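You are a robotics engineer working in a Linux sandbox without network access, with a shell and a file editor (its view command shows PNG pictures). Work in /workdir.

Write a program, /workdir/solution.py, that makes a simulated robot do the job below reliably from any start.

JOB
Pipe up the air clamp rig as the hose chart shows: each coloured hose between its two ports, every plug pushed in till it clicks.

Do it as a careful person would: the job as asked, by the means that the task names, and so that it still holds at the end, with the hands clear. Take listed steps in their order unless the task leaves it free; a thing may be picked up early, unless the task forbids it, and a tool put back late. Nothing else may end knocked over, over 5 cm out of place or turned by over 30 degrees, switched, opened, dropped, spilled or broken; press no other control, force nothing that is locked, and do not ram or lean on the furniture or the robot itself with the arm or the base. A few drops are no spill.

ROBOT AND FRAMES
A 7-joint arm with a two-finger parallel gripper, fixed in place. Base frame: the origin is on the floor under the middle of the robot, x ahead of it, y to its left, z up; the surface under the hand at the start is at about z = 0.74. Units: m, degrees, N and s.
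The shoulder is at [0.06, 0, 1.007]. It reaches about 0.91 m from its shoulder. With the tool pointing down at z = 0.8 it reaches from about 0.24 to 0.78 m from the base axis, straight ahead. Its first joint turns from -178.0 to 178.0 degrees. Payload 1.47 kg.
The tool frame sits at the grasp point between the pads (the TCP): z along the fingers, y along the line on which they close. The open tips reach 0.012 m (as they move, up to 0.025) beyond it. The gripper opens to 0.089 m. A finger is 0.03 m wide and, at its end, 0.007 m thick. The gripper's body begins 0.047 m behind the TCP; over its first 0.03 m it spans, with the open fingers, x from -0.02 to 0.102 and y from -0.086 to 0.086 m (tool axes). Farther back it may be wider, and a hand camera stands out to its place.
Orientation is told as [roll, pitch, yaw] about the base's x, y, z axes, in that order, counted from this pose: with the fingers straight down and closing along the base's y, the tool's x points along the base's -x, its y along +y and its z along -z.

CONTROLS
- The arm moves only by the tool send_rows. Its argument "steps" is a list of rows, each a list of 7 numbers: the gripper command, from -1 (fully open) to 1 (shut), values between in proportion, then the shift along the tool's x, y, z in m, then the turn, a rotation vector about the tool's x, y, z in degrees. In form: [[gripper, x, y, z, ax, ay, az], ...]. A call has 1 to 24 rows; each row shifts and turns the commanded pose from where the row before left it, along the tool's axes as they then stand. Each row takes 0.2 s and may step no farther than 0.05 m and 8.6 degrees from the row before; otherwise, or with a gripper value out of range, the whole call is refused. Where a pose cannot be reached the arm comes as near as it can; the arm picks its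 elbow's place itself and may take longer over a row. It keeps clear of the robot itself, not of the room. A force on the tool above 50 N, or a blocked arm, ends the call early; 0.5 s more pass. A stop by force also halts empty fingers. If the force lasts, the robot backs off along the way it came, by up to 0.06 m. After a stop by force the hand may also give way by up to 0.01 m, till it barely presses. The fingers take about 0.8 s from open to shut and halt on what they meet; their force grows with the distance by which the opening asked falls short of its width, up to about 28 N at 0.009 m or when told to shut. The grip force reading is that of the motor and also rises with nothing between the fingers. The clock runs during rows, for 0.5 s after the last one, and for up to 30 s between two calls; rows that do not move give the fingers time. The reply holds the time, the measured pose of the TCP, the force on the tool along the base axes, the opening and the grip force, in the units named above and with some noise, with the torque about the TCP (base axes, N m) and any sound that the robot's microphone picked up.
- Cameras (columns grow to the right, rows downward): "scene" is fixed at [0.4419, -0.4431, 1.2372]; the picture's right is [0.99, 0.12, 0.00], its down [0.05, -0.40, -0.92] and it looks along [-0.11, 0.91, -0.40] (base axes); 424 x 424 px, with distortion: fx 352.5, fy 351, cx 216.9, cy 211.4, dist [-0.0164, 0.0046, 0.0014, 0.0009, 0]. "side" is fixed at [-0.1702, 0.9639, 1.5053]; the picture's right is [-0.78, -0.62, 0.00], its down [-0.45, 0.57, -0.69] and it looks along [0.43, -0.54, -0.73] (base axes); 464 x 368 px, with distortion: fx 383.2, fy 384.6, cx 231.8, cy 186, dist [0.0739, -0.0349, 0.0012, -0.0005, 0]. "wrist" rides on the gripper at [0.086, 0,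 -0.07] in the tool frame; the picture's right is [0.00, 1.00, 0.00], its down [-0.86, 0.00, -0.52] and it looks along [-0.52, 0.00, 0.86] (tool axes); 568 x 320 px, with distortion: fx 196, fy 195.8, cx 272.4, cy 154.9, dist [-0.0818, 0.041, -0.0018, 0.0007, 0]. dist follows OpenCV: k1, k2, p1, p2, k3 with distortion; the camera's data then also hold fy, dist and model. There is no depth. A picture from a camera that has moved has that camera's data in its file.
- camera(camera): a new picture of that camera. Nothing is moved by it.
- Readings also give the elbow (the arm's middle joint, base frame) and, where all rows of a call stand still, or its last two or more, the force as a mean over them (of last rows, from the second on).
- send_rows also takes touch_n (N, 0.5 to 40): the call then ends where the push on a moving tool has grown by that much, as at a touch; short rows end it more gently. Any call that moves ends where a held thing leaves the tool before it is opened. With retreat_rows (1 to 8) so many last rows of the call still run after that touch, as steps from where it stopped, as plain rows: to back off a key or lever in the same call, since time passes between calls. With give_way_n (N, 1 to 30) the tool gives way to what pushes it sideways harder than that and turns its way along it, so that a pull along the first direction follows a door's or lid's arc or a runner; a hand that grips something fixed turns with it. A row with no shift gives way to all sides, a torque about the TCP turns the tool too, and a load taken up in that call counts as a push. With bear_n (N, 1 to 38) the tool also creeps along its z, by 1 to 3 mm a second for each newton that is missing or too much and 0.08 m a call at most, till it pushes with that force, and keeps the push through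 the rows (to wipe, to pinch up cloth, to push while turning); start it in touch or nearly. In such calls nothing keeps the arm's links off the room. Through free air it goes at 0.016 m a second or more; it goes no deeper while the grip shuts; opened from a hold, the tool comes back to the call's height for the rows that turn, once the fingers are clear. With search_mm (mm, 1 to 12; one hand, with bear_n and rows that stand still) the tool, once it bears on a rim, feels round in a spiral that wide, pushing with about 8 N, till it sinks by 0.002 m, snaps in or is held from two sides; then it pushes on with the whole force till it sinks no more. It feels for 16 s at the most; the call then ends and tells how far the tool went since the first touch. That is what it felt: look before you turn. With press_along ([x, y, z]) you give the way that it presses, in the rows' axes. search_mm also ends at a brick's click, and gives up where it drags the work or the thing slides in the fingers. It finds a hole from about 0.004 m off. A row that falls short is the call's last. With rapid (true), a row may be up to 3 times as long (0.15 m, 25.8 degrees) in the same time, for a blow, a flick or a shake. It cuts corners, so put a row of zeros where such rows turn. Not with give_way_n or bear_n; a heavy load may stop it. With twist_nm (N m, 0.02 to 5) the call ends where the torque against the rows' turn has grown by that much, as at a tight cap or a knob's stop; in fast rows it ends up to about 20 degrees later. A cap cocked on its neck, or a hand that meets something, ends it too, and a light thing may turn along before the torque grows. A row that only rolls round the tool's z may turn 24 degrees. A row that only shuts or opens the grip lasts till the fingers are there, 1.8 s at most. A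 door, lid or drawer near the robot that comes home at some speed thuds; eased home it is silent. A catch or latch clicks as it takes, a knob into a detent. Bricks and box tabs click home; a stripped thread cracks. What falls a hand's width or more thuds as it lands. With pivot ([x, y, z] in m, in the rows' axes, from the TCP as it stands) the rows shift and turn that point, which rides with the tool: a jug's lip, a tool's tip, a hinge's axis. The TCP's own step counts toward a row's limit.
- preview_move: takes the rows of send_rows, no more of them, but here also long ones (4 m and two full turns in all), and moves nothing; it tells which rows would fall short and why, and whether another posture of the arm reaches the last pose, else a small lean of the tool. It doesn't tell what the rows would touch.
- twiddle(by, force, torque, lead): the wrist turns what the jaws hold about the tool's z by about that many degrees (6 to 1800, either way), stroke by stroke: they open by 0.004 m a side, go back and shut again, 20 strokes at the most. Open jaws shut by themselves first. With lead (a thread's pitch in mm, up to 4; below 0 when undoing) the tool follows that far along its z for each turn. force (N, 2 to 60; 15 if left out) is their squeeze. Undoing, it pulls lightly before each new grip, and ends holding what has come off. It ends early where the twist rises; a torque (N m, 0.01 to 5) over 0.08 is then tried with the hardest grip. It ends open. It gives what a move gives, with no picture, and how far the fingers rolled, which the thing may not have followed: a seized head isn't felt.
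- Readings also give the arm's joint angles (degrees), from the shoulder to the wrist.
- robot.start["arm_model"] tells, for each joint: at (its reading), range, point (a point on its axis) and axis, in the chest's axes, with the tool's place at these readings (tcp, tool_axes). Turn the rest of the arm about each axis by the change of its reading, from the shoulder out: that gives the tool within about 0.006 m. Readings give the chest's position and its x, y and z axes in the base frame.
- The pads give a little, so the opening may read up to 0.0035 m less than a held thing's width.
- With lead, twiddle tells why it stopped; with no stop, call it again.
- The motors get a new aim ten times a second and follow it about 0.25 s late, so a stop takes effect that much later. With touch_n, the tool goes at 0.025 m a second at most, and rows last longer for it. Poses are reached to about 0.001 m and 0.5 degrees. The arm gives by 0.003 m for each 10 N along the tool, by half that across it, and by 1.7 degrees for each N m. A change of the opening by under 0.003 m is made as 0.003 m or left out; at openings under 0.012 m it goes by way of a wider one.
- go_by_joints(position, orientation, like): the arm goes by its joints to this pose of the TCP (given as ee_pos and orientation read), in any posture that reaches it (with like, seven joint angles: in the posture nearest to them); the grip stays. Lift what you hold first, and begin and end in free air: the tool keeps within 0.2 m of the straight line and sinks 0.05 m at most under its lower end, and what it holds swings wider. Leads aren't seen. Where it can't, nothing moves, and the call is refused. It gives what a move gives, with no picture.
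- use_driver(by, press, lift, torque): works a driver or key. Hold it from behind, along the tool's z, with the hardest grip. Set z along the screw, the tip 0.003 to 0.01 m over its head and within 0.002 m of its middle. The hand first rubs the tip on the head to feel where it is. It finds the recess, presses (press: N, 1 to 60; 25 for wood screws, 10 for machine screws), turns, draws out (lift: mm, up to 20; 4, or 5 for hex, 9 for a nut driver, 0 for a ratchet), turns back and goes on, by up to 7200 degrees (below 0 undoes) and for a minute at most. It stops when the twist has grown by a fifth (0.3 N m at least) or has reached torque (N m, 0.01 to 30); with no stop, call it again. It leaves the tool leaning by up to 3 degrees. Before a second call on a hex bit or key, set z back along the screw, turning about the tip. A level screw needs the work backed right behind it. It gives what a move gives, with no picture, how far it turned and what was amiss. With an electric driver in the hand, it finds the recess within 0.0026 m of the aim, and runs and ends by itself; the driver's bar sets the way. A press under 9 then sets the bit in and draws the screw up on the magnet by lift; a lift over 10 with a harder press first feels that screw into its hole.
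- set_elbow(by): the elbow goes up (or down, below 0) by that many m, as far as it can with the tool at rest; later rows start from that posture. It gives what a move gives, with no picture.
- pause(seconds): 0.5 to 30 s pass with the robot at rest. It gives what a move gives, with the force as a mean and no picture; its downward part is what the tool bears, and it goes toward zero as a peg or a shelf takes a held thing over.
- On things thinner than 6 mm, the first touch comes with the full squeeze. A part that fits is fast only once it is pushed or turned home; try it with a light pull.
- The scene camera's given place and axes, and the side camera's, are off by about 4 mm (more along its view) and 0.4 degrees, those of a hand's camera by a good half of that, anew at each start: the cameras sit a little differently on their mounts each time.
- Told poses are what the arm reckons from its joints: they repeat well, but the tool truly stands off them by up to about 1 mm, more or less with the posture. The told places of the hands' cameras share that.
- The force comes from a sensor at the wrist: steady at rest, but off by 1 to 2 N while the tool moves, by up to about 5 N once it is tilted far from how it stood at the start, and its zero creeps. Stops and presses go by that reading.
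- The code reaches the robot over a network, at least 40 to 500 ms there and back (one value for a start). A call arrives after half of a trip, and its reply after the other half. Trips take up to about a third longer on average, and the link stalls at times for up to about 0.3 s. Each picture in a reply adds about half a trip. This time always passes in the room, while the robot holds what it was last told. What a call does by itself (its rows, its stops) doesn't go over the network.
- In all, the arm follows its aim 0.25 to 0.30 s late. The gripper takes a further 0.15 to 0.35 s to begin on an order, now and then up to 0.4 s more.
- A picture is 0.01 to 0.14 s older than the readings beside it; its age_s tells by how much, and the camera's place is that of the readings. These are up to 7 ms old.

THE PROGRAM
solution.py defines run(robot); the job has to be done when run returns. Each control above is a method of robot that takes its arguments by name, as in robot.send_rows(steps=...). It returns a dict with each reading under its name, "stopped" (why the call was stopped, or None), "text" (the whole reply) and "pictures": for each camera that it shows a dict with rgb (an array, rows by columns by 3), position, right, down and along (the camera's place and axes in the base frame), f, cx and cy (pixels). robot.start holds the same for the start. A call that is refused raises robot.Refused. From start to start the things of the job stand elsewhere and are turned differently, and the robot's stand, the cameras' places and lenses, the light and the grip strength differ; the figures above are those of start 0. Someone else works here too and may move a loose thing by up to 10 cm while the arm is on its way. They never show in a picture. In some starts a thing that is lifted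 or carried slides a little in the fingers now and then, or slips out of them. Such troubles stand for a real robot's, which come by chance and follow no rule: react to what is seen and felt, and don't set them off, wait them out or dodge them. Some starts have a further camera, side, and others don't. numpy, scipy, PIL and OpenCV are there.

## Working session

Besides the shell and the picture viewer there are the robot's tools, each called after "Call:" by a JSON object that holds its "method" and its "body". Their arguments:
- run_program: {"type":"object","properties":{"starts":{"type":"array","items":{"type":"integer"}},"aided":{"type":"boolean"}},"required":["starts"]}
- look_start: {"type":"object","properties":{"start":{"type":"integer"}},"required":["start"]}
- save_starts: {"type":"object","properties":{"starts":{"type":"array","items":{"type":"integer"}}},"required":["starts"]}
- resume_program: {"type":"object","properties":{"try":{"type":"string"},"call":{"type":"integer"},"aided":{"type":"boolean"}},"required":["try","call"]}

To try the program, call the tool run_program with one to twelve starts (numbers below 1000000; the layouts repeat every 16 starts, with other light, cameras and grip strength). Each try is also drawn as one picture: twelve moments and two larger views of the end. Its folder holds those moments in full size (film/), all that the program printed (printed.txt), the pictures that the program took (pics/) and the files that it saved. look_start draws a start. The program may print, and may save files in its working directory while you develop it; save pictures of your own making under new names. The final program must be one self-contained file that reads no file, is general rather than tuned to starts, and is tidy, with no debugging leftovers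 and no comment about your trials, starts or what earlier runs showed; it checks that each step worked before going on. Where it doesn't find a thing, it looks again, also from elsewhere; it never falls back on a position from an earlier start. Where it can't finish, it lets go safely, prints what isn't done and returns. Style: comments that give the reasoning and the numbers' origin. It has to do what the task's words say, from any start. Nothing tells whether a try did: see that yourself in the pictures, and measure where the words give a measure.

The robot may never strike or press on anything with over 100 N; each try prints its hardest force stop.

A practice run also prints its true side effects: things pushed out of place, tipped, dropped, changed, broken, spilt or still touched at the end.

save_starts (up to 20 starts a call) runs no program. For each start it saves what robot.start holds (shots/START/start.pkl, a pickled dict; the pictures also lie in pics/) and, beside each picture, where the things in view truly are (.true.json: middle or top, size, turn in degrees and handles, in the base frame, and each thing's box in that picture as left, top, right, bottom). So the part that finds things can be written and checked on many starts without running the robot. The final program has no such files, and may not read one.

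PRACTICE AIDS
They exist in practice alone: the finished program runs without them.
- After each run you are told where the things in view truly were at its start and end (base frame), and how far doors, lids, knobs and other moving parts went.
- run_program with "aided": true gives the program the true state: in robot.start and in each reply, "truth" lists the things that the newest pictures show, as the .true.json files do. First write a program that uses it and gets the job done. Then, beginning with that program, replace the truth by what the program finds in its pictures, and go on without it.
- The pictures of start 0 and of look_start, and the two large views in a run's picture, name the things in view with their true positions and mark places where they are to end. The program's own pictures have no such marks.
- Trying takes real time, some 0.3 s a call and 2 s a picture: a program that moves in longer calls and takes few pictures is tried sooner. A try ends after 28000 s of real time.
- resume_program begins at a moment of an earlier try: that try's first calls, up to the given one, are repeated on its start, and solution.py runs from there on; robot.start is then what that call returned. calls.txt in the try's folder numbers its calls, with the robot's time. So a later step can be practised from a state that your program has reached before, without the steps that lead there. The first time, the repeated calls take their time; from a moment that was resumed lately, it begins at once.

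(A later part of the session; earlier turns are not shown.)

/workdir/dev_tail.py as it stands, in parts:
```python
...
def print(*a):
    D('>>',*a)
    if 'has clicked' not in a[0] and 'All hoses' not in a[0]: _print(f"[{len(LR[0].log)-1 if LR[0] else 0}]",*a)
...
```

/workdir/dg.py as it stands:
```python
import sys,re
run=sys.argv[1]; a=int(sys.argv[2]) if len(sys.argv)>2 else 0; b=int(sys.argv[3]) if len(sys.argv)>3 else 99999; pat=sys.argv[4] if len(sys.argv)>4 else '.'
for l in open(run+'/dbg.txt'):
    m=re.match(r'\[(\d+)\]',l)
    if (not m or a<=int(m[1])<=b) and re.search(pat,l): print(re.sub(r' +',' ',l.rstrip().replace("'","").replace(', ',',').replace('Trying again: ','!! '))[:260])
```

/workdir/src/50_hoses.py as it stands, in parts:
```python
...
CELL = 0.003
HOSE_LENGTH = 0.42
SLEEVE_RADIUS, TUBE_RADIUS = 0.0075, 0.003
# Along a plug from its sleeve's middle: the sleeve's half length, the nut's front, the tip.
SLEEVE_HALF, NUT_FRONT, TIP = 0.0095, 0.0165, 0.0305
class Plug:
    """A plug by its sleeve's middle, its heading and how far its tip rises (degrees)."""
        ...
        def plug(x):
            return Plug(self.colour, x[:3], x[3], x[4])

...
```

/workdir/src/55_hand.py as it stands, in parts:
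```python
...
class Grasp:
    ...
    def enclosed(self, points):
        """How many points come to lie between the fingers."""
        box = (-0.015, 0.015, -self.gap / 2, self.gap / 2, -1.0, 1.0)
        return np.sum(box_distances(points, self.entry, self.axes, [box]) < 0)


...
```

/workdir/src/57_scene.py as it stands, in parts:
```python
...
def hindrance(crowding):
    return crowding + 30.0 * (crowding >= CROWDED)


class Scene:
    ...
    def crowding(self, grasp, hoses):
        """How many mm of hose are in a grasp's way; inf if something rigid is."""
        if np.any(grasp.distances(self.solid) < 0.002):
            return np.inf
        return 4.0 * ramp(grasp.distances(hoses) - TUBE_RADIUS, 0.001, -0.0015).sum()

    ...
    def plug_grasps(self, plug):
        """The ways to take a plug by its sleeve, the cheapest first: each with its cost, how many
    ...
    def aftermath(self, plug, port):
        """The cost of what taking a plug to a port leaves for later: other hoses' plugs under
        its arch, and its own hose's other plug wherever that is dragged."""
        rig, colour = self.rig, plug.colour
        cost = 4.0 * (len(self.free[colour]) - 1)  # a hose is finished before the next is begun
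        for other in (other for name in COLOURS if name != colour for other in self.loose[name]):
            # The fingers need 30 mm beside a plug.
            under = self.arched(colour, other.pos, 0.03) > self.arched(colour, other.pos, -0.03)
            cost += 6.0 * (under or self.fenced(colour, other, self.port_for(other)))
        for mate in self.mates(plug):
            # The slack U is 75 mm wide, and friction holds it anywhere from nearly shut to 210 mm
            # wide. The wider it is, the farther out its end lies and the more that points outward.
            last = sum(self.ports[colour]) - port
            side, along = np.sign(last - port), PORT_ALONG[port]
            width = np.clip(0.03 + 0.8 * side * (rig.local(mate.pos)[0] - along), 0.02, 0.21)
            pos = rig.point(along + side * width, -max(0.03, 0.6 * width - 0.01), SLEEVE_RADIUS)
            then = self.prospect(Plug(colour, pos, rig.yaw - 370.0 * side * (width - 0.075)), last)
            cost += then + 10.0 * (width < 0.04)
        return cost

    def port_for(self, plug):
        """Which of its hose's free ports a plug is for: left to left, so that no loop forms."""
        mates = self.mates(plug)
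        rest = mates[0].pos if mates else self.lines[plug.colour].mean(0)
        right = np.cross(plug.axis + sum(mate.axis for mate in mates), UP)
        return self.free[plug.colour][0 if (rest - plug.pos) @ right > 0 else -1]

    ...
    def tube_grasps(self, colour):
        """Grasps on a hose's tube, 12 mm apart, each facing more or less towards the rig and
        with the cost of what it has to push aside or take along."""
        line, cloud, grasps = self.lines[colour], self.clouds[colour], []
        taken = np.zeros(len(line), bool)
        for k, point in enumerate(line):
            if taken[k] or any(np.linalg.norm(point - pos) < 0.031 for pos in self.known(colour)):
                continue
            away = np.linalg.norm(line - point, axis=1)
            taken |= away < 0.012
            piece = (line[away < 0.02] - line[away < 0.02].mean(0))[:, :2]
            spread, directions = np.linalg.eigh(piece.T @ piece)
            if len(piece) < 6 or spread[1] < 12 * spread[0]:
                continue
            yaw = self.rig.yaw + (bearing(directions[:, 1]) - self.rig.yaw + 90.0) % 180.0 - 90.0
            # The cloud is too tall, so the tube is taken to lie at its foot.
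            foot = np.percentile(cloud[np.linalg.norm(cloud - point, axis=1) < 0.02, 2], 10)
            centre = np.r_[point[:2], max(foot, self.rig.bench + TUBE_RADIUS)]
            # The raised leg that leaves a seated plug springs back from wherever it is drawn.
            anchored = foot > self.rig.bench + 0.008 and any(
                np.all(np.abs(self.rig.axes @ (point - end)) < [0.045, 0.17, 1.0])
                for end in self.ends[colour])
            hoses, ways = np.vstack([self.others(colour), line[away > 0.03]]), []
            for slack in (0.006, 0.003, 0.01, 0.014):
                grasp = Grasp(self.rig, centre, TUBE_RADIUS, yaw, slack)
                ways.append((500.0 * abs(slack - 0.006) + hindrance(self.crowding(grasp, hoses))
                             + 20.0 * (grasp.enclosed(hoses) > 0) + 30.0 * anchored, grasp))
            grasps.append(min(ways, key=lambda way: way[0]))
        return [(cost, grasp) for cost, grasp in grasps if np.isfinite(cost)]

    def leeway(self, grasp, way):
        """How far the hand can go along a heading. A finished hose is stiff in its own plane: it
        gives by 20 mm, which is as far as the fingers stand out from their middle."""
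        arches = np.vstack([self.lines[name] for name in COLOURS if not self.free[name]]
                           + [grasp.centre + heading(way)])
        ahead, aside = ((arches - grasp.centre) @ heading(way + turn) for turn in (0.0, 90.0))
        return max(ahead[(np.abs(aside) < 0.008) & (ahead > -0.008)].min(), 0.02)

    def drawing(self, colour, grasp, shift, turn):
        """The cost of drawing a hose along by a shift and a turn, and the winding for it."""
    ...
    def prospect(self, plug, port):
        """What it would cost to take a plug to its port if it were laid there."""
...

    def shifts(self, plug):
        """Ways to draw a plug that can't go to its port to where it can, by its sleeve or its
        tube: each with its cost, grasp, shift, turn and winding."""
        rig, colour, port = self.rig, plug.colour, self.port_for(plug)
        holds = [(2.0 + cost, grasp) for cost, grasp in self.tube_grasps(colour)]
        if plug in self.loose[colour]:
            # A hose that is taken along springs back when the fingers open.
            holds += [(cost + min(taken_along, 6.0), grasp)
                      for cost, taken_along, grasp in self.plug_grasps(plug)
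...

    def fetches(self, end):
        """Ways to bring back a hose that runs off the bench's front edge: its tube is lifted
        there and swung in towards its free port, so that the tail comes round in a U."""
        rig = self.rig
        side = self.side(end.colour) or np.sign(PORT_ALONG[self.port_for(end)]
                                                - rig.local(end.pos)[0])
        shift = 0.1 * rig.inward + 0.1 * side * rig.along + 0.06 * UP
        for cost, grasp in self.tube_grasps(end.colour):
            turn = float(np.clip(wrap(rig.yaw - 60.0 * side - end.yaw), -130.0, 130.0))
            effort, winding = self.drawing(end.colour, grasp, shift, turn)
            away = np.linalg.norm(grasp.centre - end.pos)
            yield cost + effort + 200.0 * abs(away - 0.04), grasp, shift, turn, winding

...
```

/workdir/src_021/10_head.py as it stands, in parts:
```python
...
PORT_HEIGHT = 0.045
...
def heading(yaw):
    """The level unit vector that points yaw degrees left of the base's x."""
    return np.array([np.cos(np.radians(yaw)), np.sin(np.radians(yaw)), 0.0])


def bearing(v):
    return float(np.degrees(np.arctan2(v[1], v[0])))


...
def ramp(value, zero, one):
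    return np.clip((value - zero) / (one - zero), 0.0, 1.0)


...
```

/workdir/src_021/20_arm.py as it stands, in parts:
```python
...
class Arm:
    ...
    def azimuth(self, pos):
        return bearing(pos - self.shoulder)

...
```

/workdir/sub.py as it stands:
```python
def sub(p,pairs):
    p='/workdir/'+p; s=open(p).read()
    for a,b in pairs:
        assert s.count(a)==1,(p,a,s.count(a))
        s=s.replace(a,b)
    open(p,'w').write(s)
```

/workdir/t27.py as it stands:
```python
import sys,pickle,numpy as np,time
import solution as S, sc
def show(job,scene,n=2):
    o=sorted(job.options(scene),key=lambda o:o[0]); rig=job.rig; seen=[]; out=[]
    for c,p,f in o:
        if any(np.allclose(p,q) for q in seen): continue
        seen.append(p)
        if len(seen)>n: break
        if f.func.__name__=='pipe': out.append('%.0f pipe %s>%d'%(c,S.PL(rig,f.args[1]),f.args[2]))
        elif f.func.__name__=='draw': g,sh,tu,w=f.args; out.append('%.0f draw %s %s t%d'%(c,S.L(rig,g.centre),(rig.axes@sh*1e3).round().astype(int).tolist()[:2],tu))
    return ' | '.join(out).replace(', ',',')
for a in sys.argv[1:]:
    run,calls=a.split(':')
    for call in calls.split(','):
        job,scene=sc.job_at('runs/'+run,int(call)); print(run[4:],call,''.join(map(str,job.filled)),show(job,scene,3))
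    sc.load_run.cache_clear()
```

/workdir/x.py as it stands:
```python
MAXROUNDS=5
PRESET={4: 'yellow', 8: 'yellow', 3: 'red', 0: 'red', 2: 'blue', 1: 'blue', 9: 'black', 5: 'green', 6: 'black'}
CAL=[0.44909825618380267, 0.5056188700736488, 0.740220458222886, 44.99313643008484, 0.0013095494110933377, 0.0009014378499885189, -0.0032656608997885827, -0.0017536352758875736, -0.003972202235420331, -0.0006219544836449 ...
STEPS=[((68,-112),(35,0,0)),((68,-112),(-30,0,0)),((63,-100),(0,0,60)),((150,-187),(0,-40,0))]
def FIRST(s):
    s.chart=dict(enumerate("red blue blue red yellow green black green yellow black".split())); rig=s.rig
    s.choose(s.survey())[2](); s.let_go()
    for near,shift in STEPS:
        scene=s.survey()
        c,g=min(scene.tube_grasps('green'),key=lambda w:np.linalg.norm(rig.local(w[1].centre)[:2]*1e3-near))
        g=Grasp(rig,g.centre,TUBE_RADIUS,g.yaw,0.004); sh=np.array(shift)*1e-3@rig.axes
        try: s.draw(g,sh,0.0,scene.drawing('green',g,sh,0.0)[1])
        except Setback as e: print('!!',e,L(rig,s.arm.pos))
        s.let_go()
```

View /workdir/v/a.png

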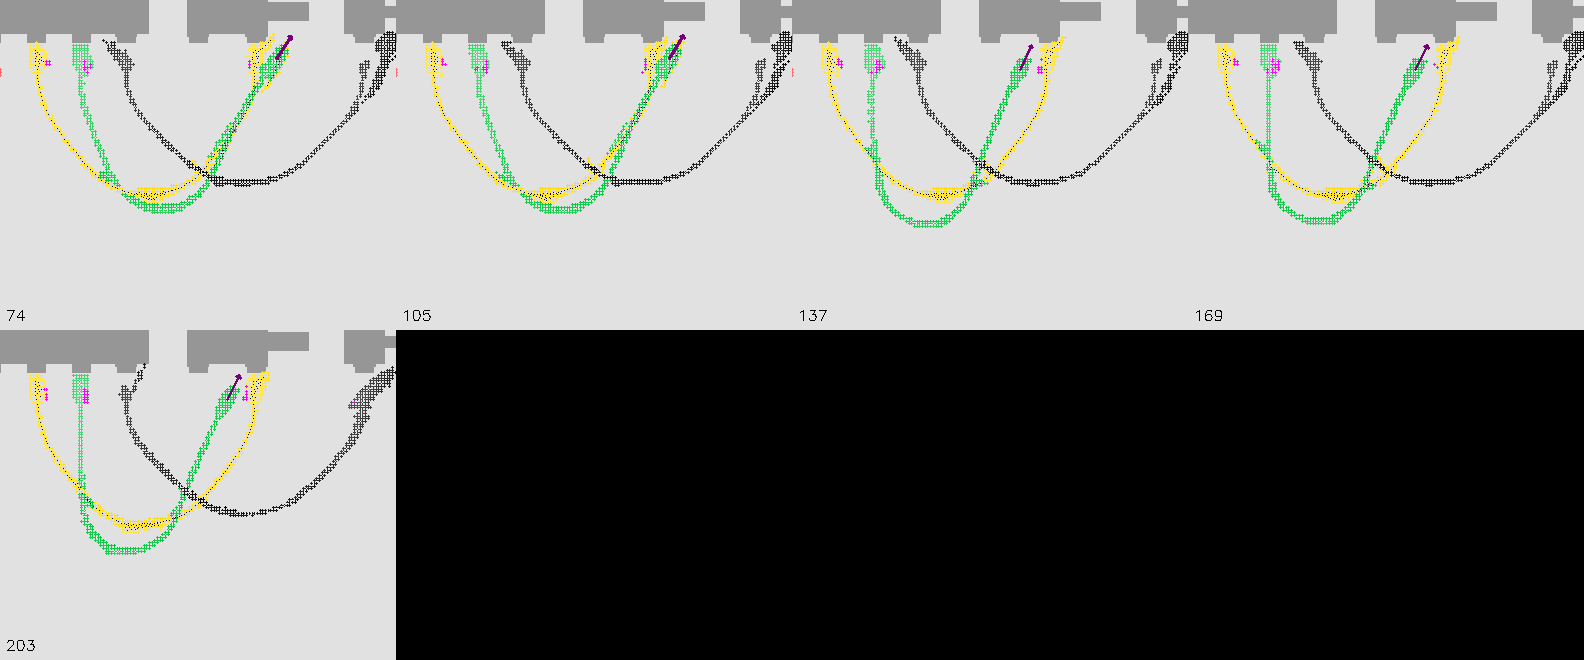

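```bash
cd /workdir; python - <<'E'
from sub import sub
s=open('src/57_scene.py').read()
a=s.index("    def shifts(self, plug):"); b=s.index("    def fetches(self, end):")
s=s[:a]+'''    def swings(self, plug, grasp, leg):
        """The moves from a hold on the raised leg that leaves a seated plug. That can only be
        swung about it; the whole U comes along, and its loose end goes half as far again."""
        for side in (1, -1):
            way = bearing(leg) + 100.0 * side  # 10 degrees inside the tangent keeps it slack
            shift = min(0.03, self.leeway(grasp, way)) * heading(way)
            pos = plug.pos + 1.5 * (shift @ self.rig.along) * self.rig.along
            yield 15.0 + 30.0 * ramp(np.linalg.norm(leg), 0.06, 0.03), shift, 0.0, pos

    def tows(self, plug, grasp):
        """The moves from a hold on the loose part of a hose: each with its cost, the hand's shift
        and turn, and where the plug is expected after it."""
        lever = (plug.pos - grasp.centre) * [1, 1, 0]
        tail, back = np.linalg.norm(lever), bearing(-lever)
        # Held near the plug, the hose steers it. From farther back on its leg it can tow or
        # shove it, and from elsewhere at best stir it. Its spring takes some of that back.
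        ways, turns, follows, cost = range(-150, 181, 30), [0.0], 0.8, 40.0 * tail
        if tail > 0.18 or lever @ plug.axis < 0.8 * tail:
            ways, follows, cost = (0, 50, -50), 0.4, cost + 25.0
        elif tail > 0.1:
            ways = (0, 25, -25, 180, 160, -160)
        elif tail < 0.06:
            # Facing straight away from the shoulder, a plug can be taken in either winding. It
            # is turned 10 degrees past that, as its hose turns it back a little.
            facing = self.arm.azimuth(plug.pos) - plug.yaw
            turns.append(float(np.clip(facing + 10.0 * np.sign(facing), -70.0, 70.0)))
        for way, turn in itertools.product(ways, turns):
            for far in np.unique(np.minimum([0.04, 0.06, 0.09], self.leeway(grasp, back + way))):
                shift = far * heading(back + way)
                pos = grasp.centre + follows * shift - tail * heading(back + turn)
                strain = self.strain(plug.colour, grasp.centre + shift, tail, pos)
                yield cost + strain + 10.0 * far + abs(way) / 60.0, shift, turn, pos

    def shifts(self, plug):
        """Ways to draw a plug that can't go to its port to where it can, by its sleeve or its
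        tube: each with its cost, grasp, shift, turn and winding."""
        colour, port, level = plug.colour, self.port_for(plug), self.rig.bench + SLEEVE_RADIUS
        holds = [(2.0 + cost, grasp) for cost, grasp in self.tube_grasps(colour)]
        if plug in self.loose[colour]:
            # A hose that is taken along springs back when the fingers open.
            holds += [(cost + min(taken_along, 6.0), grasp)
                      for cost, taken_along, grasp in self.plug_grasps(plug)
                      if cost < 25.0 and np.isfinite(self.drawing(colour, grasp, 0.0, 0.0)[0])][:1]
        for cost, grasp in holds:
            leg = self.raised_leg(colour, grasp)
            moves = self.tows(plug, grasp) if leg is None else self.swings(plug, grasp, leg)
            for extra, shift, turn, pos in moves:
                effort, winding = self.drawing(colour, grasp, shift, turn)
                if np.isfinite(effort):
                    then = self.prospect(Plug(colour, np.r_[pos[:2], level], plug.yaw + turn), port)
                    yield cost + extra + effort + then, grasp, shift, turn, winding

'''+s[b:]
open('src/57_scene.py','w').write(s)
sub('src/57_scene.py',[
('''            # The raised leg that leaves a seated plug springs back from wherever it is drawn.
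            anchored = foot > self.rig.bench + 0.008 and any(
                np.all(np.abs(self.rig.axes @ (point - end)) < [0.045, 0.17, 1.0])
                for end in self.ends[colour])
''',''),
('''                ways.append((500.0 * abs(slack - 0.006) + hindrance(self.crowding(grasp, hoses))
                             + 20.0 * (grasp.enclosed(hoses) > 0) + 30.0 * anchored, grasp))
''','''                # A second tube would be pinched as well, and seldom comes along.
                ways.append((500.0 * abs(slack - 0.006) + 3.0 * self.crowding(grasp, hoses)
                             + 40.0 * (grasp.enclosed(hoses) > 0), grasp))
'''),
('(0.006, 0.003, 0.01, 0.014)','(0.006, 0.003, 0.011)'),
('''    def leeway(self, grasp, way):''','''    def raised_leg(self, colour, grasp):
        """If a grasp is on the leg that comes down from a seated plug, the level vector to it
        from where the tube leaves that plug; else None."""
        for end in self.ends[colour]:
            leg = grasp.centre - end + 0.025 * self.rig.inward
            if np.all(np.abs(self.rig.axes @ leg) < [0.045, 0.145, PORT_HEIGHT - 0.008]):
                return leg * [1, 1, 0]
        return None

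    def leeway(self, grasp, way):'''),
('''            yield cost + effort + 200.0 * abs(away - 0.04), grasp''','''            yield cost + effort + 200.0 * abs(away - 0.04), grasp'''),
])
E
./build.sh x.py; sed -i 's/show(job,scene,3)/show(job,scene,4)/' t27.py; time python t27.py 026_start26:74,137 024_start26:443 021_start20:605,639,789,822 021_start22:443 021_start17:720
```

```text
start26 74 483021956 59 draw [66,-106,24] [27,12] t0 | 68 draw [60,-91,27] [28,11] t0 | 83 draw [72,-121,18] [27,13] t0 | 86 draw [54,-74,33] [29,9] t0
start26 137 483021956 6 pipe green [213,-31,7] y-26 r2>7
start26 443 483021956 58 draw [63,-101,24] [28,11] t0 | 78 draw [57,-81,30] [28,10] t0 | 79 draw [242,-58,3] [9,-18] t27 | 84 draw [69,-120,18] [27,12] t0
start20 605 96843120 44 draw [61,-181,3] [-38,-47] t0 | 45 draw [162,-200,3] [29,-27] t0 | 45 draw [160,-178,6] [30,-26] t0 | 45 draw [68,-195,3] [-16,-88] t0
start20 639 96843120 33 draw [106,-118,5] [-56,20] t0 | 34 draw [108,-131,3] [38,-14] t0 | 35 draw [126,-195,3] [-8,-39] t0 | 35 draw [27,-224,3] [-17,-36] t0
start20 789 968431207 26 draw [120,-204,3] [55,-24] t0 | 27 draw [41,-114,7] [38,-13] t-45 | 28 draw [131,-215,3] [-35,19] t0 | 30 draw [143,-224,3] [-36,18] t0
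start20 822 968431207 23 draw [133,-196,3] [-37,-15] t0 | 24 draw [148,-206,3] [24,32] t0 | 28 draw [161,-215,3] [-58,17] t0 | 28 draw [171,-221,3] [-58,16] t0
start22 443 496083 28 draw [67,-191,3] [-8,-39] t0 | 28 draw [82,-112,3] [-30,27] t21 | 28 draw [65,-203,3] [-8,-39] t0 | 29 draw [66,-219,3] [-7,-39] t0
start17 720 759603284 28 draw [-267,-91,7] [83,-36] t-13 | 32 draw [-180,-200,3] [-51,31] t0 | 35 draw [-169,-210,3] [-52,31] t0 | 36 draw [-179,-192,3] [26,-30] t0
real	1m25.419s
user	1m29.785s
sys	0m5.193s
```

```bash
cd /workdir; python - <<'E'
from sub import sub
sub('src/57_scene.py',[
('''        """The moves from a hold on the raised leg that leaves a seated plug. That can only be
        swung about it; the whole U comes along, and its loose end goes half as far again."""
        for side in (1, -1):
            way = bearing(leg) + 100.0 * side  # 10 degrees inside the tangent keeps it slack
            shift = min(0.03, self.leeway(grasp, way)) * heading(way)
            pos = plug.pos + 1.5 * (shift @ self.rig.along) * self.rig.along
            yield 15.0 + 30.0 * ramp(np.linalg.norm(leg), 0.06, 0.03), shift, 0.0, pos
''','''        """The move from a hold on the raised leg that leaves a seated plug. That can only be
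        swung about it. If that is the way the U's spring pulls its loose end, the end follows
        and goes half as far again."""
        width = (plug.pos - grasp.centre + leg) @ self.rig.along
        # 10 degrees inside the tangent, the leg stays slack.
        way = bearing(leg) + 100.0 * np.sign(SLACK_WIDTH * np.sign(width) - width)
        shift = min(0.03, self.leeway(grasp, way)) * heading(way)
        pos = plug.pos + 1.5 * (shift @ self.rig.along) * self.rig.along
        yield 15.0 + 30.0 * ramp(np.linalg.norm(leg), 0.06, 0.03), shift, 0.0, pos
'''),
('''            # The slack U is 75 mm wide, and friction holds it anywhere from nearly shut to 210 mm
            # wide. The wider it is, the farther out its end lies and the more that points outward.
''','''            # Friction holds the U anywhere from nearly shut to 210 mm wide. The wider it is, the
            # farther out its end lies and the more that points outward.
'''),
('''            then = self.prospect(Plug(colour, pos, rig.yaw - 370.0 * side * (width - 0.075)), last)
            cost += then + 10.0 * (width < 0.04)
''','''            yaw = rig.yaw - 370.0 * side * (width - SLACK_WIDTH)
            cost += self.prospect(Plug(colour, pos, yaw), last) + 10.0 * (width < 0.04)
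'''),
])
sub('src/50_hoses.py',[('HOSE_LENGTH = 0.42\n','HOSE_LENGTH = 0.42\nSLACK_WIDTH = 0.075  # between the legs of the U that a hose springs back to\n')])
E
echo MAXROUNDS=50 > x.py; ./build.sh x.py; python t27.py 026_start26:74 024_start26:443
```

```text
start26 74 483021956 81 draw [66,-106,24] [-29,-2] t0 | 91 draw [60,-91,27] [-30,-1] t0 | 105 draw [239,-61,3] [17,-11] t0 | 106 draw [72,-121,18] [-23,-2] t0
start26 443 483021956 74 draw [63,-101,24] [-30,-1] t0 | 79 draw [242,-58,3] [9,-18] t27 | 89 draw [234,-71,3] [9,-18] t0 | 93 draw [57,-81,30] [-30,0] t0
```

Call:
{"method": "run_program", "body": {"starts": [16,18,25,30,37,39,40,45], "aided": true}}

```text
start 16: the program ran to its end; ended at 1091 s after 750 calls; force stops 0; side effects: none; picture: runs/027_start16/film.png
truly, at the start (base frame, m): blue air hose middle [0.053, 0.676, 0.744]; blue hose plug middle [0.126, 0.78, 0.747], turned -56.0 degrees; blue hose plug middle [0.177, 0.704, 0.747], turned -56.0 degrees; red air hose middle [0.179, 0.514, 0.744]; red hose plug middle [0.247, 0.621, 0.747], turned -54.0 degrees; red hose plug middle [0.302, 0.547, 0.747], turned -54.0 degrees; yellow air hose middle [0.266, 0.458, 0.744]; yellow hose plug middle [0.367, 0.544, 0.747], turned -80.0 degrees; yellow hose plug middle [0.383, 0.453, 0.747], turned -80.0 degrees; green air hose middle [0.498, 0.302, 0.744]; green hose plug middle [0.478, 0.428, 0.747], turned -12.0 degrees; green hose plug middle [0.569, 0.408, 0.747], turned -11.0 degrees; black air hose middle [0.552, 0.223, 0.746]; black hose plug middle [0.604, 0.332, 0.748], turned -47.0 degrees; black hose plug middle [0.661, 0.288, 0.747], turned -40.0 degrees
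truly, at the end (base frame, m): blue air hose middle [0.251, 0.528, 0.765]; blue hose plug middle [0.291, 0.651, 0.785], turned -45.0 degrees; blue hose plug middle [0.372, 0.57, 0.785], turned -45.0 degrees; red air hose middle [0.249, 0.551, 0.77]; red hose plug middle [0.224, 0.718, 0.785], turned -43.0 degrees; red hose plug middle [0.407, 0.535, 0.785], turned -46.0 degrees; yellow air hose middle [0.466, 0.334, 0.767]; yellow hose plug middle [0.443, 0.499, 0.785], turned -45.0 degrees; yellow hose plug middle [0.616, 0.326, 0.785], turned -46.0 degrees; green air hose middle [0.44, 0.338, 0.767]; green hose plug middle [0.478, 0.463, 0.785], turned -44.0 degrees; green hose plug middle [0.57, 0.372, 0.785], turned -45.0 degrees; black air hose middle [0.536, 0.267, 0.768]; black hose plug middle [0.514, 0.428, 0.785], turned -44.0 degrees; black hose plug middle [0.7, 0.241, 0.785], turned -46.0 degrees; hose chart middle [0.507, 0.732, 0.873], turned -60.0 degrees
[217] Trying again: no click at REGULATOR OUT.
draw draw clicks 10 pokes 11 real 1437

start 18: the program ran to its end; ended at 1272 s after 775 calls; force stops 0; side effects: none; picture: runs/027_start18/film.png
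truly, at the start (base frame, m): blue air hose middle [0.143, 0.638, 0.744]; blue hose plug middle [0.117, 0.762, 0.747], turned -9.0 degrees; blue hose plug middle [0.207, 0.747, 0.747], turned -9.0 degrees; red air hose middle [0.233, 0.533, 0.744]; red hose plug middle [0.267, 0.655, 0.747], turned -37.0 degrees; red hose plug middle [0.341, 0.599, 0.747], turned -37.0 degrees; yellow air hose middle [0.439, 0.287, 0.746]; yellow hose plug middle [0.467, 0.407, 0.747], turned -35.0 degrees; yellow hose plug middle [0.539, 0.366, 0.747], turned -32.0 degrees; green air hose middle [0.391, 0.228, 0.744]; green hose plug middle [0.465, 0.328, 0.747], turned -59.0 degrees; green hose plug middle [0.517, 0.255, 0.747], turned -57.0 degrees; black air hose middle [0.492, 0.176, 0.746]; black hose plug middle [0.513, 0.301, 0.748], turned -32.0 degrees; black hose plug middle [0.609, 0.241, 0.747], turned -43.0 degrees
truly, at the end (base frame, m): blue air hose middle [0.249, 0.529, 0.767]; blue hose plug middle [0.291, 0.651, 0.785], turned -45.0 degrees; blue hose plug middle [0.371, 0.569, 0.785], turned -45.0 degrees; red air hose middle [0.245, 0.556, 0.766]; red hose plug middle [0.224, 0.718, 0.785], turned -43.0 degrees; red hose plug middle [0.407, 0.535, 0.785], turned -46.0 degrees; yellow air hose middle [0.452, 0.345, 0.777]; yellow hose plug middle [0.443, 0.499, 0.785], turned -44.0 degrees; yellow hose plug middle [0.616, 0.326, 0.785], turned -46.0 degrees; green air hose middle [0.446, 0.334, 0.766]; green hose plug middle [0.478, 0.464, 0.785], turned -44.0 degrees; green hose plug middle [0.57, 0.372, 0.785], turned -45.0 degrees; black air hose middle [0.531, 0.269, 0.774]; black hose plug middle [0.513, 0.428, 0.785], turned -45.0 degrees; black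 hose plug middle [0.7, 0.241, 0.785], turned -47.0 degrees; hose chart middle [0.558, 0.677, 0.873], turned -47.0 degrees
[399] Trying again: no click at EJECTOR 3.
draw draw clicks 10 pokes 12 real 1547

start 25: the program ran to its end; ended at 977 s after 708 calls; force stops 0; side effects: none; picture: runs/027_start25/film.png
truly, at the start (base frame, m): blue air hose middle [0.054, 0.499, 0.744]; blue hose plug middle [0.076, 0.624, 0.747], turned -31.0 degrees; blue hose plug middle [0.155, 0.577, 0.747], turned -31.0 degrees; red air hose middle [0.201, 0.345, 0.744]; red hose plug middle [0.261, 0.457, 0.747], turned -49.0 degrees; red hose plug middle [0.321, 0.387, 0.747], turned -49.0 degrees; yellow air hose middle [0.438, 0.31, 0.746]; yellow hose plug middle [0.49, 0.427, 0.747], turned -46.0 degrees; yellow hose plug middle [0.562, 0.353, 0.747], turned -50.0 degrees; green air hose middle [0.416, 0.305, 0.744]; green hose plug middle [0.424, 0.428, 0.747], turned -27.0 degrees; green hose plug middle [0.511, 0.396, 0.747], turned -29.0 degrees; black air hose middle [0.677, 0.188, 0.744]; black hose plug middle [0.702, 0.313, 0.747], turned -33.0 degrees; black hose plug middle [0.779, 0.263, 0.747], turned -33.0 degrees
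truly, at the end (base frame, m): blue air hose middle [0.249, 0.529, 0.766]; blue hose plug middle [0.29, 0.651, 0.785], turned -45.0 degrees; blue hose plug middle [0.372, 0.57, 0.785], turned -45.0 degrees; red air hose middle [0.245, 0.556, 0.766]; red hose plug middle [0.224, 0.718, 0.785], turned -43.0 degrees; red hose plug middle [0.407, 0.535, 0.785], turned -46.0 degrees; yellow air hose middle [0.455, 0.339, 0.77]; yellow hose plug middle [0.443, 0.499, 0.785], turned -44.0 degrees; yellow hose plug middle [0.615, 0.326, 0.785], turned -47.0 degrees; green air hose middle [0.442, 0.337, 0.763]; green hose plug middle [0.478, 0.464, 0.785], turned -45.0 degrees; green hose plug middle [0.57, 0.372, 0.785], turned -45.0 degrees; black air hose middle [0.536, 0.264, 0.774]; black hose plug middle [0.513, 0.428, 0.785], turned -44.0 degrees; black hose plug middle [0.701, 0.241, 0.785], turned -45.0 degrees
draw [573] Trying again: something is under the fingers.
clicks 10 pokes 12 real 1290

start 30: the program ran to its end; ended at 949 s after 634 calls; force stops 0; side effects: none; picture: runs/027_start30/film.png
truly, at the start (base frame, m): blue air hose middle [-0.013, 0.59, 0.744]; blue hose plug middle [0.089, 0.665, 0.747], turned -75.0 degrees; blue hose plug middle [0.113, 0.576, 0.747], turned -75.0 degrees; red air hose middle [0.169, 0.528, 0.744]; red hose plug middle [0.204, 0.65, 0.747], turned -37.0 degrees; red hose plug middle [0.277, 0.594, 0.747], turned -37.0 degrees; yellow air hose middle [0.269, 0.358, 0.744]; yellow hose plug middle [0.305, 0.479, 0.747], turned -38.0 degrees; yellow hose plug middle [0.378, 0.423, 0.747], turned -38.0 degrees; green air hose middle [0.444, 0.303, 0.744]; green hose plug middle [0.467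, 0.428, 0.747], turned -32.0 degrees; green hose plug middle [0.545, 0.38, 0.747], turned -32.0 degrees; black air hose middle [0.641, 0.091, 0.744]; black hose plug middle [0.641, 0.218, 0.747], turned -21.0 degrees; black hose plug middle [0.726, 0.185, 0.747], turned -21.0 degrees
truly, at the end (base frame, m): blue air hose middle [0.25, 0.528, 0.765]; blue hose plug middle [0.291, 0.651, 0.785], turned -45.0 degrees; blue hose plug middle [0.371, 0.569, 0.785], turned -45.0 degrees; red air hose middle [0.244, 0.556, 0.766]; red hose plug middle [0.224, 0.718, 0.785], turned -44.0 degrees; red hose plug middle [0.407, 0.534, 0.785], turned -46.0 degrees; yellow air hose middle [0.455, 0.339, 0.773]; yellow hose plug middle [0.443, 0.499, 0.785], turned -44.0 degrees; yellow hose plug middle [0.615, 0.326, 0.785], turned -47.0 degrees; green air hose middle [0.444, 0.336, 0.764]; green hose plug middle [0.478, 0.464, 0.785], turned -45.0 degrees; green hose plug middle [0.57, 0.372, 0.785], turned -45.0 degrees; black air hose middle [0.535, 0.264, 0.77]; black hose plug middle [0.514, 0.428, 0.785], turned -44.0 degrees; black hose plug middle [0.699, 0.241, 0.785], turned -47.0 degrees; hose chart middle [0.691, 0.605, 0.873], turned -42.0 degrees
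clicks 10 pokes 11 real 1274

start 37: the program ran to its end; ended at 1230 s after 731 calls; force stops 0; side effects: none; picture: runs/027_start37/film.png
truly, at the start (base frame, m): blue air hose middle [0.19, 0.561, 0.744]; blue hose plug middle [0.246, 0.674, 0.747], turned -47.0 degrees; blue hose plug middle [0.308, 0.607, 0.747], turned -47.0 degrees; red air hose middle [0.236, 0.386, 0.744]; red hose plug middle [0.306, 0.491, 0.747], turned -55.0 degrees; red hose plug middle [0.36, 0.416, 0.747], turned -54.0 degrees; yellow air hose middle [0.309, 0.407, 0.746]; yellow hose plug middle [0.394, 0.496, 0.747], turned -65.0 degrees; yellow hose plug middle [0.429, 0.434, 0.747], turned -56.0 degrees; green air hose middle [0.374, 0.304, 0.744]; green hose plug middle [0.487, 0.345, 0.747], turned -92.0 degrees; green hose plug middle [0.496, 0.284, 0.747], turned -79.0 degrees; black air hose middle [0.448, 0.113, 0.744]; black hose plug middle [0.521, 0.217, 0.747], turned -56.0 degrees; black hose plug middle [0.572, 0.14, 0.747], turned -56.0 degrees
truly, at the end (base frame, m): blue air hose middle [0.25, 0.529, 0.764]; blue hose plug middle [0.291, 0.651, 0.785], turned -45.0 degrees; blue hose plug middle [0.372, 0.57, 0.785], turned -45.0 degrees; red air hose middle [0.244, 0.555, 0.773]; red hose plug middle [0.224, 0.718, 0.785], turned -44.0 degrees; red hose plug middle [0.407, 0.535, 0.785], turned -45.0 degrees; yellow air hose middle [0.456, 0.339, 0.774]; yellow hose plug middle [0.443, 0.499, 0.785], turned -45.0 degrees; yellow hose plug middle [0.616, 0.326, 0.785], turned -46.0 degrees; green air hose middle [0.443, 0.336, 0.764]; green hose plug middle [0.478, 0.464, 0.785], turned -45.0 degrees; green hose plug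 middle [0.57, 0.372, 0.785], turned -45.0 degrees; black air hose middle [0.536, 0.264, 0.771]; black hose plug middle [0.514, 0.428, 0.785], turned -44.0 degrees; black hose plug middle [0.7, 0.241, 0.785], turned -47.0 degrees; hose chart middle [0.659, 0.593, 0.873], turned -49.0 degrees
draw [415] Trying again: the hose has caught on something.
draw draw clicks 10 pokes 12 real 1460

start 39: the program did not end by itself; ended at 611 s after 344 calls; force stops 0; side effects: none; picture: runs/027_start39/film.png
truly, at the start (base frame, m): blue air hose middle [0.073, 0.422, 0.743]; blue hose plug middle [0.114, 0.542, 0.747], turned -40.0 degrees; blue hose plug middle [0.184, 0.483, 0.747], turned -40.0 degrees; red air hose middle [0.155, 0.609, 0.744]; red hose plug middle [0.244, 0.683, 0.747], turned -72.0 degrees; red hose plug middle [0.272, 0.595, 0.747], turned -72.0 degrees; yellow air hose middle [0.241, 0.409, 0.744]; yellow hose plug middle [0.347, 0.479, 0.747], turned -78.0 degrees; yellow hose plug middle [0.366, 0.389, 0.747], turned -78.0 degrees; green air hose middle [0.392, 0.282, 0.744]; green hose plug middle [0.465, 0.393, 0.747], turned -53.0 degrees; green hose plug middle [0.516, 0.303, 0.747], turned -56.0 degrees; black air hose middle [0.378, 0.203, 0.746]; black hose plug middle [0.471, 0.292, 0.748], turned -66.0 degrees; black hose plug middle [0.504, 0.203, 0.747], turned -68.0 degrees
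truly, at the end (base frame, m): blue air hose middle [0.211, 0.526, 0.757]; blue hose plug middle [0.29, 0.651, 0.785], turned -45.0 degrees; blue hose plug middle [0.343, 0.47, 0.748], turned -90.0 degrees; red air hose middle [0.25, 0.558, 0.77]; red hose plug middle [0.224, 0.718, 0.785], turned -44.0 degrees; red hose plug middle [0.407, 0.535, 0.785], turned -46.0 degrees; yellow air hose middle [0.362, 0.392, 0.755]; yellow hose plug middle [0.443, 0.499, 0.785], turned -45.0 degrees; yellow hose plug middle [0.473, 0.418, 0.748], turned -52.0 degrees; green air hose middle [0.392, 0.282, 0.744]; green hose plug middle [0.465, 0.392, 0.747], turned -53.0 degrees; green hose plug middle [0.516, 0.303, 0.747], turned -56.0 degrees; black air hose middle [0.378, 0.203, 0.746]; black hose plug middle [0.471, 0.292, 0.748], turned -66.0 degrees; black hose plug middle [0.504, 0.203, 0.747], turned -68.0 degrees
draw draw

start 40: the program did not end by itself; ended at 303 s after 216 calls; force stops 0; side effects: none; picture: runs/027_start40/film.png
truly, at the start (base frame, m): blue air hose middle [0.06, 0.709, 0.744]; blue hose plug middle [0.167, 0.778, 0.747], turned -78.0 degrees; blue hose plug middle [0.186, 0.688, 0.747], turned -78.0 degrees; red air hose middle [0.138, 0.498, 0.744]; red hose plug middle [0.237, 0.577, 0.747], turned -73.0 degrees; red hose plug middle [0.264, 0.49, 0.747], turned -72.0 degrees; yellow air hose middle [0.364, 0.318, 0.744]; yellow hose plug middle [0.336, 0.441, 0.747], turned -9.0 degrees; yellow hose plug middle [0.427, 0.429, 0.747], turned -9.0 degrees; green air hose middle [0.343, 0.212, 0.746]; green hose plug middle [0.389, 0.33, 0.748], turned -42.0 degrees; green hose plug middle [0.462, 0.262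, 0.747], turned -49.0 degrees; black air hose middle [0.564, 0.118, 0.744]; black hose plug middle [0.594, 0.241, 0.747], turned -35.0 degrees; black hose plug middle [0.67, 0.189, 0.747], turned -35.0 degrees
truly, at the end (base frame, m): blue air hose middle [0.06, 0.709, 0.744]; blue hose plug middle [0.167, 0.778, 0.747], turned -78.0 degrees; blue hose plug middle [0.186, 0.688, 0.747], turned -78.0 degrees; red air hose middle [0.245, 0.555, 0.769]; red hose plug middle [0.224, 0.718, 0.785], turned -44.0 degrees; red hose plug middle [0.407, 0.535, 0.785], turned -45.0 degrees; yellow air hose middle [0.364, 0.318, 0.744]; yellow hose plug middle [0.336, 0.441, 0.747], turned -9.0 degrees; yellow hose plug middle [0.427, 0.429, 0.747], turned -9.0 degrees; green air hose middle [0.343, 0.212, 0.746]; green hose plug middle [0.389, 0.33, 0.748], turned -42.0 degrees; green hose plug middle [0.462, 0.262, 0.747], turned -49.0 degrees; black air hose middle [0.588, 0.163, 0.756]; black hose plug middle [0.594, 0.285, 0.748], turned -29.0 degrees; black hose plug middle [0.701, 0.241, 0.785], turned -45.0 degrees

start 45: the program ran to its end; ended at 1108 s after 733 calls; force stops 0; side effects: none; picture: runs/027_start45/film.png
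truly, at the start (base frame, m): blue air hose middle [-0.011, 0.665, 0.744]; blue hose plug middle [0.095, 0.734, 0.747], turned -78.0 degrees; blue hose plug middle [0.114, 0.645, 0.747], turned -78.0 degrees; red air hose middle [0.15, 0.598, 0.744]; red hose plug middle [0.255, 0.673, 0.747], turned -78.0 degrees; red hose plug middle [0.274, 0.583, 0.747], turned -78.0 degrees; yellow air hose middle [0.303, 0.393, 0.744]; yellow hose plug middle [0.374, 0.498, 0.747], turned -55.0 degrees; yellow hose plug middle [0.426, 0.422, 0.747], turned -55.0 degrees; green air hose middle [0.317, 0.263, 0.745]; green hose plug middle [0.334, 0.389, 0.748], turned -28.0 degrees; green hose plug middle [0.414, 0.345, 0.747], turned -29.0 degrees; black air hose middle [0.523, 0.184, 0.744]; black hose plug middle [0.613, 0.274, 0.747], turned -66.0 degrees; black hose plug middle [0.65, 0.19, 0.747], turned -66.0 degrees
truly, at the end (base frame, m): blue air hose middle [0.25, 0.529, 0.765]; blue hose plug middle [0.291, 0.651, 0.785], turned -45.0 degrees; blue hose plug middle [0.372, 0.57, 0.785], turned -45.0 degrees; red air hose middle [0.246, 0.555, 0.766]; red hose plug middle [0.223, 0.718, 0.785], turned -44.0 degrees; red hose plug middle [0.407, 0.535, 0.785], turned -47.0 degrees; yellow air hose middle [0.456, 0.339, 0.769]; yellow hose plug middle [0.443, 0.499, 0.785], turned -44.0 degrees; yellow hose plug middle [0.615, 0.326, 0.785], turned -47.0 degrees; green air hose middle [0.442, 0.336, 0.766]; green hose plug middle [0.478, 0.464, 0.785], turned -45.0 degrees; green hose plug middle [0.57, 0.372, 0.785], turned -45.0 degrees; black air hose middle [0.537, 0.265, 0.765]; black hose plug middle [0.514, 0.428, 0.785], turned -44.0 degrees; black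 hose plug middle [0.7, 0.241, 0.785], turned -47.0 degrees; hose chart middle [0.529, 0.691, 0.873], turned -43.0 degrees
draw draw clicks 10 pokes 13 real 1445
```

```bash
cd /workdir; for s in 39 40; do echo == $s; tail -4 runs/027_start$s/dbg.txt | cut -c1-250; tail -3 runs/027_start$s/calls.txt | cut -c1-200; cat runs/027_start$s/printed.txt | tail -5; ls -la --time-style=full-iso runs/027_start$s | cut -c24-; done; for r in runs/027*; do echo $r $(stat -c '%w' $r | cut -c12-19) $(stat -c '%y' $r/dbg.txt | cut -c12-19) $(grep SURVEY $r/dbg.txt | tail -1 | cut -c1-50); done; free -m; cat /sys/fs/cgroup/memory.max /sys/fs/cgroup/memory.events /sys/fs/cgroup/memory.peak 2>/dev/null; dmesg 2>/dev/null | tail -5; df -h /workdir /tmp | cat
```

```text
== 39
[314]   options [('blue', 2, 34.0), ('yellow', 8, 47.6), ('green', 5, 132.7), ('green', 7, 45.3), ('black', 9, 42.8), ('black', 6, 164.1)] best 20.3
[314] DRAW [-99, -206, 26] y-76 ro0 p0 gap18 bite2.4 in0 [-58.  14.   0.] 70 0
[315]   take [-99, -206, 26] y-76 ro0 p0 gap18 bite2.4 in0
[319]   taken gap 0.0052 [-0.5  0.4  0.7] j5 3.0
342 607.9 s camera
343 609.9 s send_rows
344 610.3 s camera
draw draw 
nt    4096 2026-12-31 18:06:24.988886819 +0000 .
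nt    4096 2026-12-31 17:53:52.916855098 +0000 ..
nt    7127 1970-01-01 00:00:00.000000000 +0000 calls.txt
nt    5754 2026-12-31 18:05:13.484883804 +0000 dbg.txt
nt     428 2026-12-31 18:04:36.670459190 +0000 ev.pkl
nt    4096 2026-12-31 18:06:24.852886814 +0000 film
nt 1378034 1970-01-01 00:00:00.000000000 +0000 film.png
nt 1178550 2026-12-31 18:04:36.664882251 +0000 log.pkl
nt   12288 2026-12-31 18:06:04.813026634 +0000 pics
nt      10 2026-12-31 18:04:50.552882836 +0000 printed.txt
nt   90744 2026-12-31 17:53:21.142483945 +0000 solution.py
== 40
[183]   hold True [-4.8  0.1 18.2] rise -0.8 len 8.9 TRUE [-4.5  0.  18.6] 0
[183]   bore [0. 0. 0.]
[193]   poke tip [-35.3   0.1  18.6] pitch -0.8 3.2@5(-1,1) 4.7@9(-2,2) 7.6@7(0,0) 8.1@13(-1,2) 8.9@17(-1,2) 9.4@20(-0,1) 10.1@23(-0,0) 14.0@19(3,-3) snap
[193] >> The black hose has clicked into REGULATOR OUT.
214 301.1 s camera
215 303.0 s send_rows
216 303.1 s camera

nt    4096 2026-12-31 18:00:57.388873002 +0000 .
nt    4096 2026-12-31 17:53:52.916855098 +0000 ..
nt    4380 1970-01-01 00:00:00.000000000 +0000 calls.txt
nt    3489 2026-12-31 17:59:56.246268885 +0000 dbg.txt
nt     331 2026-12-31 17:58:51.163704804 +0000 ev.pkl
nt    4096 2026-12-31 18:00:57.296872998 +0000 film
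nt 1402354 1970-01-01 00:00:00.000000000 +0000 film.png
nt  612711 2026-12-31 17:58:51.160867678 +0000 log.pkl
nt    4096 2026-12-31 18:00:20.406486645 +0000 pics
nt       0 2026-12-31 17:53:53.280855114 +0000 printed.txt
nt   90744 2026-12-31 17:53:52.926532248 +0000 solution.py
runs/027_start16 17:53:51 18:17:48 [749] SURVEY t=1085 mem=806 cpu=107 MISSING []
runs/027_start18 17:53:52 18:19:38 [774] SURVEY t=1266 mem=810 cpu=109 MISSING []
runs/027_start25 17:53:19 18:14:48 [707] SURVEY t=971 mem=819 cpu=96 MISSING []
runs/027_start30 17:53:18 18:14:30 [633] SURVEY t=943 mem=800 cpu=85 MISSING []
runs/027_start37 17:53:51 18:18:10 [730] SURVEY t=1223 mem=807 cpu=110 MISSING []
runs/027_start39 17:53:21 18:05:13 [314] SURVEY t=541 mem=794 cpu=61 blue [-66, -197,
runs/027_start40 17:53:52 17:59:56 [162] SURVEY t=222 mem=800 cpu=26 blue [-396, -13,
runs/027_start45 17:53:17 18:17:21 [732] SURVEY t=1102 mem=803 cpu=98 MISSING []
               total        used        free      shared  buff/cache   available
Mem:            3984         356        3555          13         305        3628
Swap:              0           0           0
Filesystem      Size  Used Avail Use% Mounted on
/dev/vda        252G  4.6G   77G   6% /
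/dev/vda        252G  4.6G   77G   6% /
```

```bash
cd /workdir; for s in 16 18 25 30 37 39 45; do echo == $s; python dg.py runs/027_start$s 0 9999 'DRAW|!!|Trying|press|not in' | cut -c1-170;  done; grep -h "poke tip" runs/027*/dbg.txt | grep -v snap | sed 's/.*pitch//; s/([^)]*)//g' | cut -c1-150
```

```text
== 16
[217] >> !! no click at REGULATOR OUT.
[260] press -59.4@-0(0,-0) -57.4@-0(-0,-0) -54.3@-0(-0,-0) -51.4@1(0,-1) -51.2@7(-1,0) -51.0@12(-2,1) -50.8@18(-2,2) -50.7@22(-1,2) -50.6@25(0,0) -50.3@30(-0,1) -46.3@26(
[626] DRAW [-198,-189,26] y44 ro0 p0 gap18 bite2.4 in0 [ 57. -20. 0.] 0 -1
[659] DRAW [-230,-127,26] y47 ro0 p-0 gap39 bite5.8 in0 [57. 18. 0.] -25 -1
== 18
[399] >> !! no click at EJECTOR 3.
[444] press -60.8@0(-0,-0) -57.0@-0(0,-0) -54.4@-0(1,-0) -51.7@0(1,-0) -51.4@8(-0,0) -51.2@13(-0,2) -51.1@17(-1,2) -50.9@23(-1,2) -50.7@27(-1,1) -46.4@24(0,-1) snap
[593] DRAW [-339,-161,26] y36 ro0 p0 gap18 bite2.4 in0 [ 37. -82. 0.] 0 0
[626] DRAW [-235,-181,26] y39 ro0 p0 gap18 bite2.4 in0 [ 21. -88. 0.] 0 0
== 25
[531] DRAW [333,-47,26] y11 ro0 p0 gap18 bite2.4 in0 [ 16. -89. 0.] 0 -1
[573] >> !! something is under the fingers.
== 30
== 37
[408] DRAW [27,-111,26] y-12 ro0 p0 gap12 bite2.4 in0 [-57. -19. 0.] 25 0
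[415] >> !! the hose has caught on something.
[554] DRAW [-105,-210,26] y-8 ro0 p0 gap18 bite2.4 in0 [ -6. -40. 0.] 0 0
[587] DRAW [-106,-217,26] y-8 ro0 p0 gap18 bite2.4 in0 [ 32. -25. 0.] 0 0
== 39
[284] DRAW [-105,-155,26] y-43 ro0 p0 gap18 bite2.4 in0 [-15. -58. 0.] 0 0
[314] DRAW [-99,-206,26] y-76 ro0 p0 gap18 bite2.4 in0 [-58. 14. 0.] 70 0
== 45
[594] DRAW [112,-196,26] y38 ro0 p0 gap18 bite2.4 in0 [ 23. -33. 0.] 0 -1
[628] DRAW [140,-197,26] y50 ro0 p0 gap18 bite2.4 in0 [38. 12. 0.] 0 -1
 -10.0 1.6@3 2.6@8 3.7@11 6.6@8 7.2@13 7.6@17 8.2@21 8.3@24 8.9@29 9.4@34 9.7@37 10.8@38 11.2@38 11.5@38 12.0@38 
 -10.0 9.7@3 9.7@8 9.9@15 10.1@17 10.3@22 10.8@26 11.1@30 11.4@33 12.0@37 13.3@39 14.0@38 14.7@38 15.5@38 16.2@39 
 1.3 2.1@5 3.1@9 3.9@12 6.7@11 7.4@15 7.9@20 8.4@25 8.8@29 9.0@35 9.5@35 9.8@37 9.9@36 10.5@36 10.8@35 
 1.3 8.6@3 8.7@10 8.8@15 8.9@20 9.2@25 9.5@29 9.6@34 10.6@38 11.0@38 11.2@37 12.3@38 12.6@36 13.1@37 
 0.3 1.9@4 3.0@9 6.3@8 6.9@11 7.8@15 8.3@21 8.5@26 9.0@30 9.1@35 9.5@36 10.3@36 10.5@36 10.7@35 11.1@35 
 1.6 1.5@4 2.7@9 5.5@6 6.1@13 6.7@18 7.0@22 7.1@29 7.4@31 7.9@37 8.2@36 8.9@37 10.8@36 10.9@36 11.3@36 
 1.1 1.6@4 2.8@7 5.9@6 6.8@11 7.4@17 7.9@21 8.1@26 8.6@30 9.0@36 9.3@36 9.8@37 10.1@37 10.4@37 10.7@37 
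 1.4 1.5@6 2.9@10 5.6@8 5.9@12 6.8@17 7.0@22 7.2@26 7.4@31 7.9@36 9.4@36 9.7@37 10.7@38 11.0@38 11.4@39 
 -3.0 0.2@11 0.3@17 
 -3.0 1.7@2 3.7@7 6.0@7 6.4@14 6.6@17 6.9@21 7.2@27 7.5@32 7.8@34 10.3@33 10.6@36 10.9@35 11.5@36 12.0@36 
 0.8 1.7@4 2.8@9 5.7@7 6.4@12 7.1@15 7.7@21 8.1@25 8.3@30 8.5@35 9.9@37 10.2@38 11.3@38 11.5@37 12.0@39 14.9@39 
 3.0 1.9@5 2.9@8 6.0@7 6.2@13 6.7@18 6.7@22 7.0@28 7.3@33 7.7@36 8.1@37 8.5@36 9.1@37 9.4@36 
 -3.5 1.2@5 2.2@10 5.5@9 6.2@12 6.7@17 7.2@23 7.5@26 7.7@32 8.7@36 8.9@35 9.2@36 10.0@37 10.2@36 10.6@36 
```

```bash
cd /workdir; cat src/45_chart.py; python dg.py runs/027_start16 0 40 | head -5; python - <<'E'
import cv2,glob
fs=sorted(glob.glob('runs/027_start16/pics/0[23]*_wrist.png')); print([f[-13:-10] for f in fs])
E
```

```text
# -------------------------------------------------------------------------------- the chart

# How much of red, green and blue each ink takes from the paper's white. Blur changes the
# strength of that, but not the proportions.
INKS = unit(np.array([(0.85, 0.55, 0.1), (0.1, 0.85, 0.85), (0.0, 0.25, 0.85), (0.85, 0.35, 0.7),
                      (1.0, 1.0, 1.0)]))


def read_chart(view, rig):
    """The colour that the chart gives each port, or None if this picture doesn't tell.

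    Its diagram draws the ports in a row, as they are on the rig, with a stroke of the hose's
    colour down from each. So lines are laid across the sheet at all heights and slopes, and those
    that cross ten strokes, two of each colour, give a reading."""
    along, up = np.arange(-0.4, 0.45, 0.0015), np.arange(0.0, 0.36, 0.0015)
    sheet = view.sample(np.float32(view.rgb), rig.point(along[:, None], 0.2, up[:, None, None])) + 1
    paper = cv2.morphologyEx(cv2.blur(sheet, (3, 3)), cv2.MORPH_CLOSE, np.ones((11, 11), np.uint8))
    white = paper.min(-1) > 0.65 * np.percentile(paper.min(-1), 97)
    pieces, _ = ndimage.label(ndimage.binary_opening(white, np.ones((15, 15))))
    on_sheet = pieces == 1 + np.bincount(pieces.ravel(), minlength=2)[1:].argmax()
    ink = (1.0 - sheet / paper) * ndimage.binary_erosion(on_sheet, iterations=2)[..., None]
    readings, cols = collections.Counter(), np.arange(len(along))
    for slope, row in itertools.product(np.arange(-0.2, 0.21, 0.02), range(len(up))):
        rows = np.clip(np.round(row + slope * (cols - cols.mean())), 0, len(up) - 1).astype(int)
        line = ink[rows, cols]
        strokes, count = ndimage.label(line.max(-1) > 0.25)
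        if count == len(PORT_NAMES):
            reading = tuple(COLOURS[np.argmax(INKS @ line[part].sum(0))]
                            for part in ndimage.find_objects(strokes))
            readings[reading] += all(reading.count(colour) == 2 for colour in COLOURS)
    view.readings=readings
    (reading, votes), = readings.most_common(1) or [(None, 0)]
    return reading if votes >= max(5, 0.7 * readings.total()) else None


[22] fine [0.4487 0.5062 0.7398] 44.98 [ 3.2 0. -1.5 3. -1.5 0.4] (40,np.float64(0.1321790496158428))
[24] chart [(rbbrygkgyk,19)]
[27] chart [(rbbrygkgyk,27)]
['021', '024', '028', '032', '037']
```

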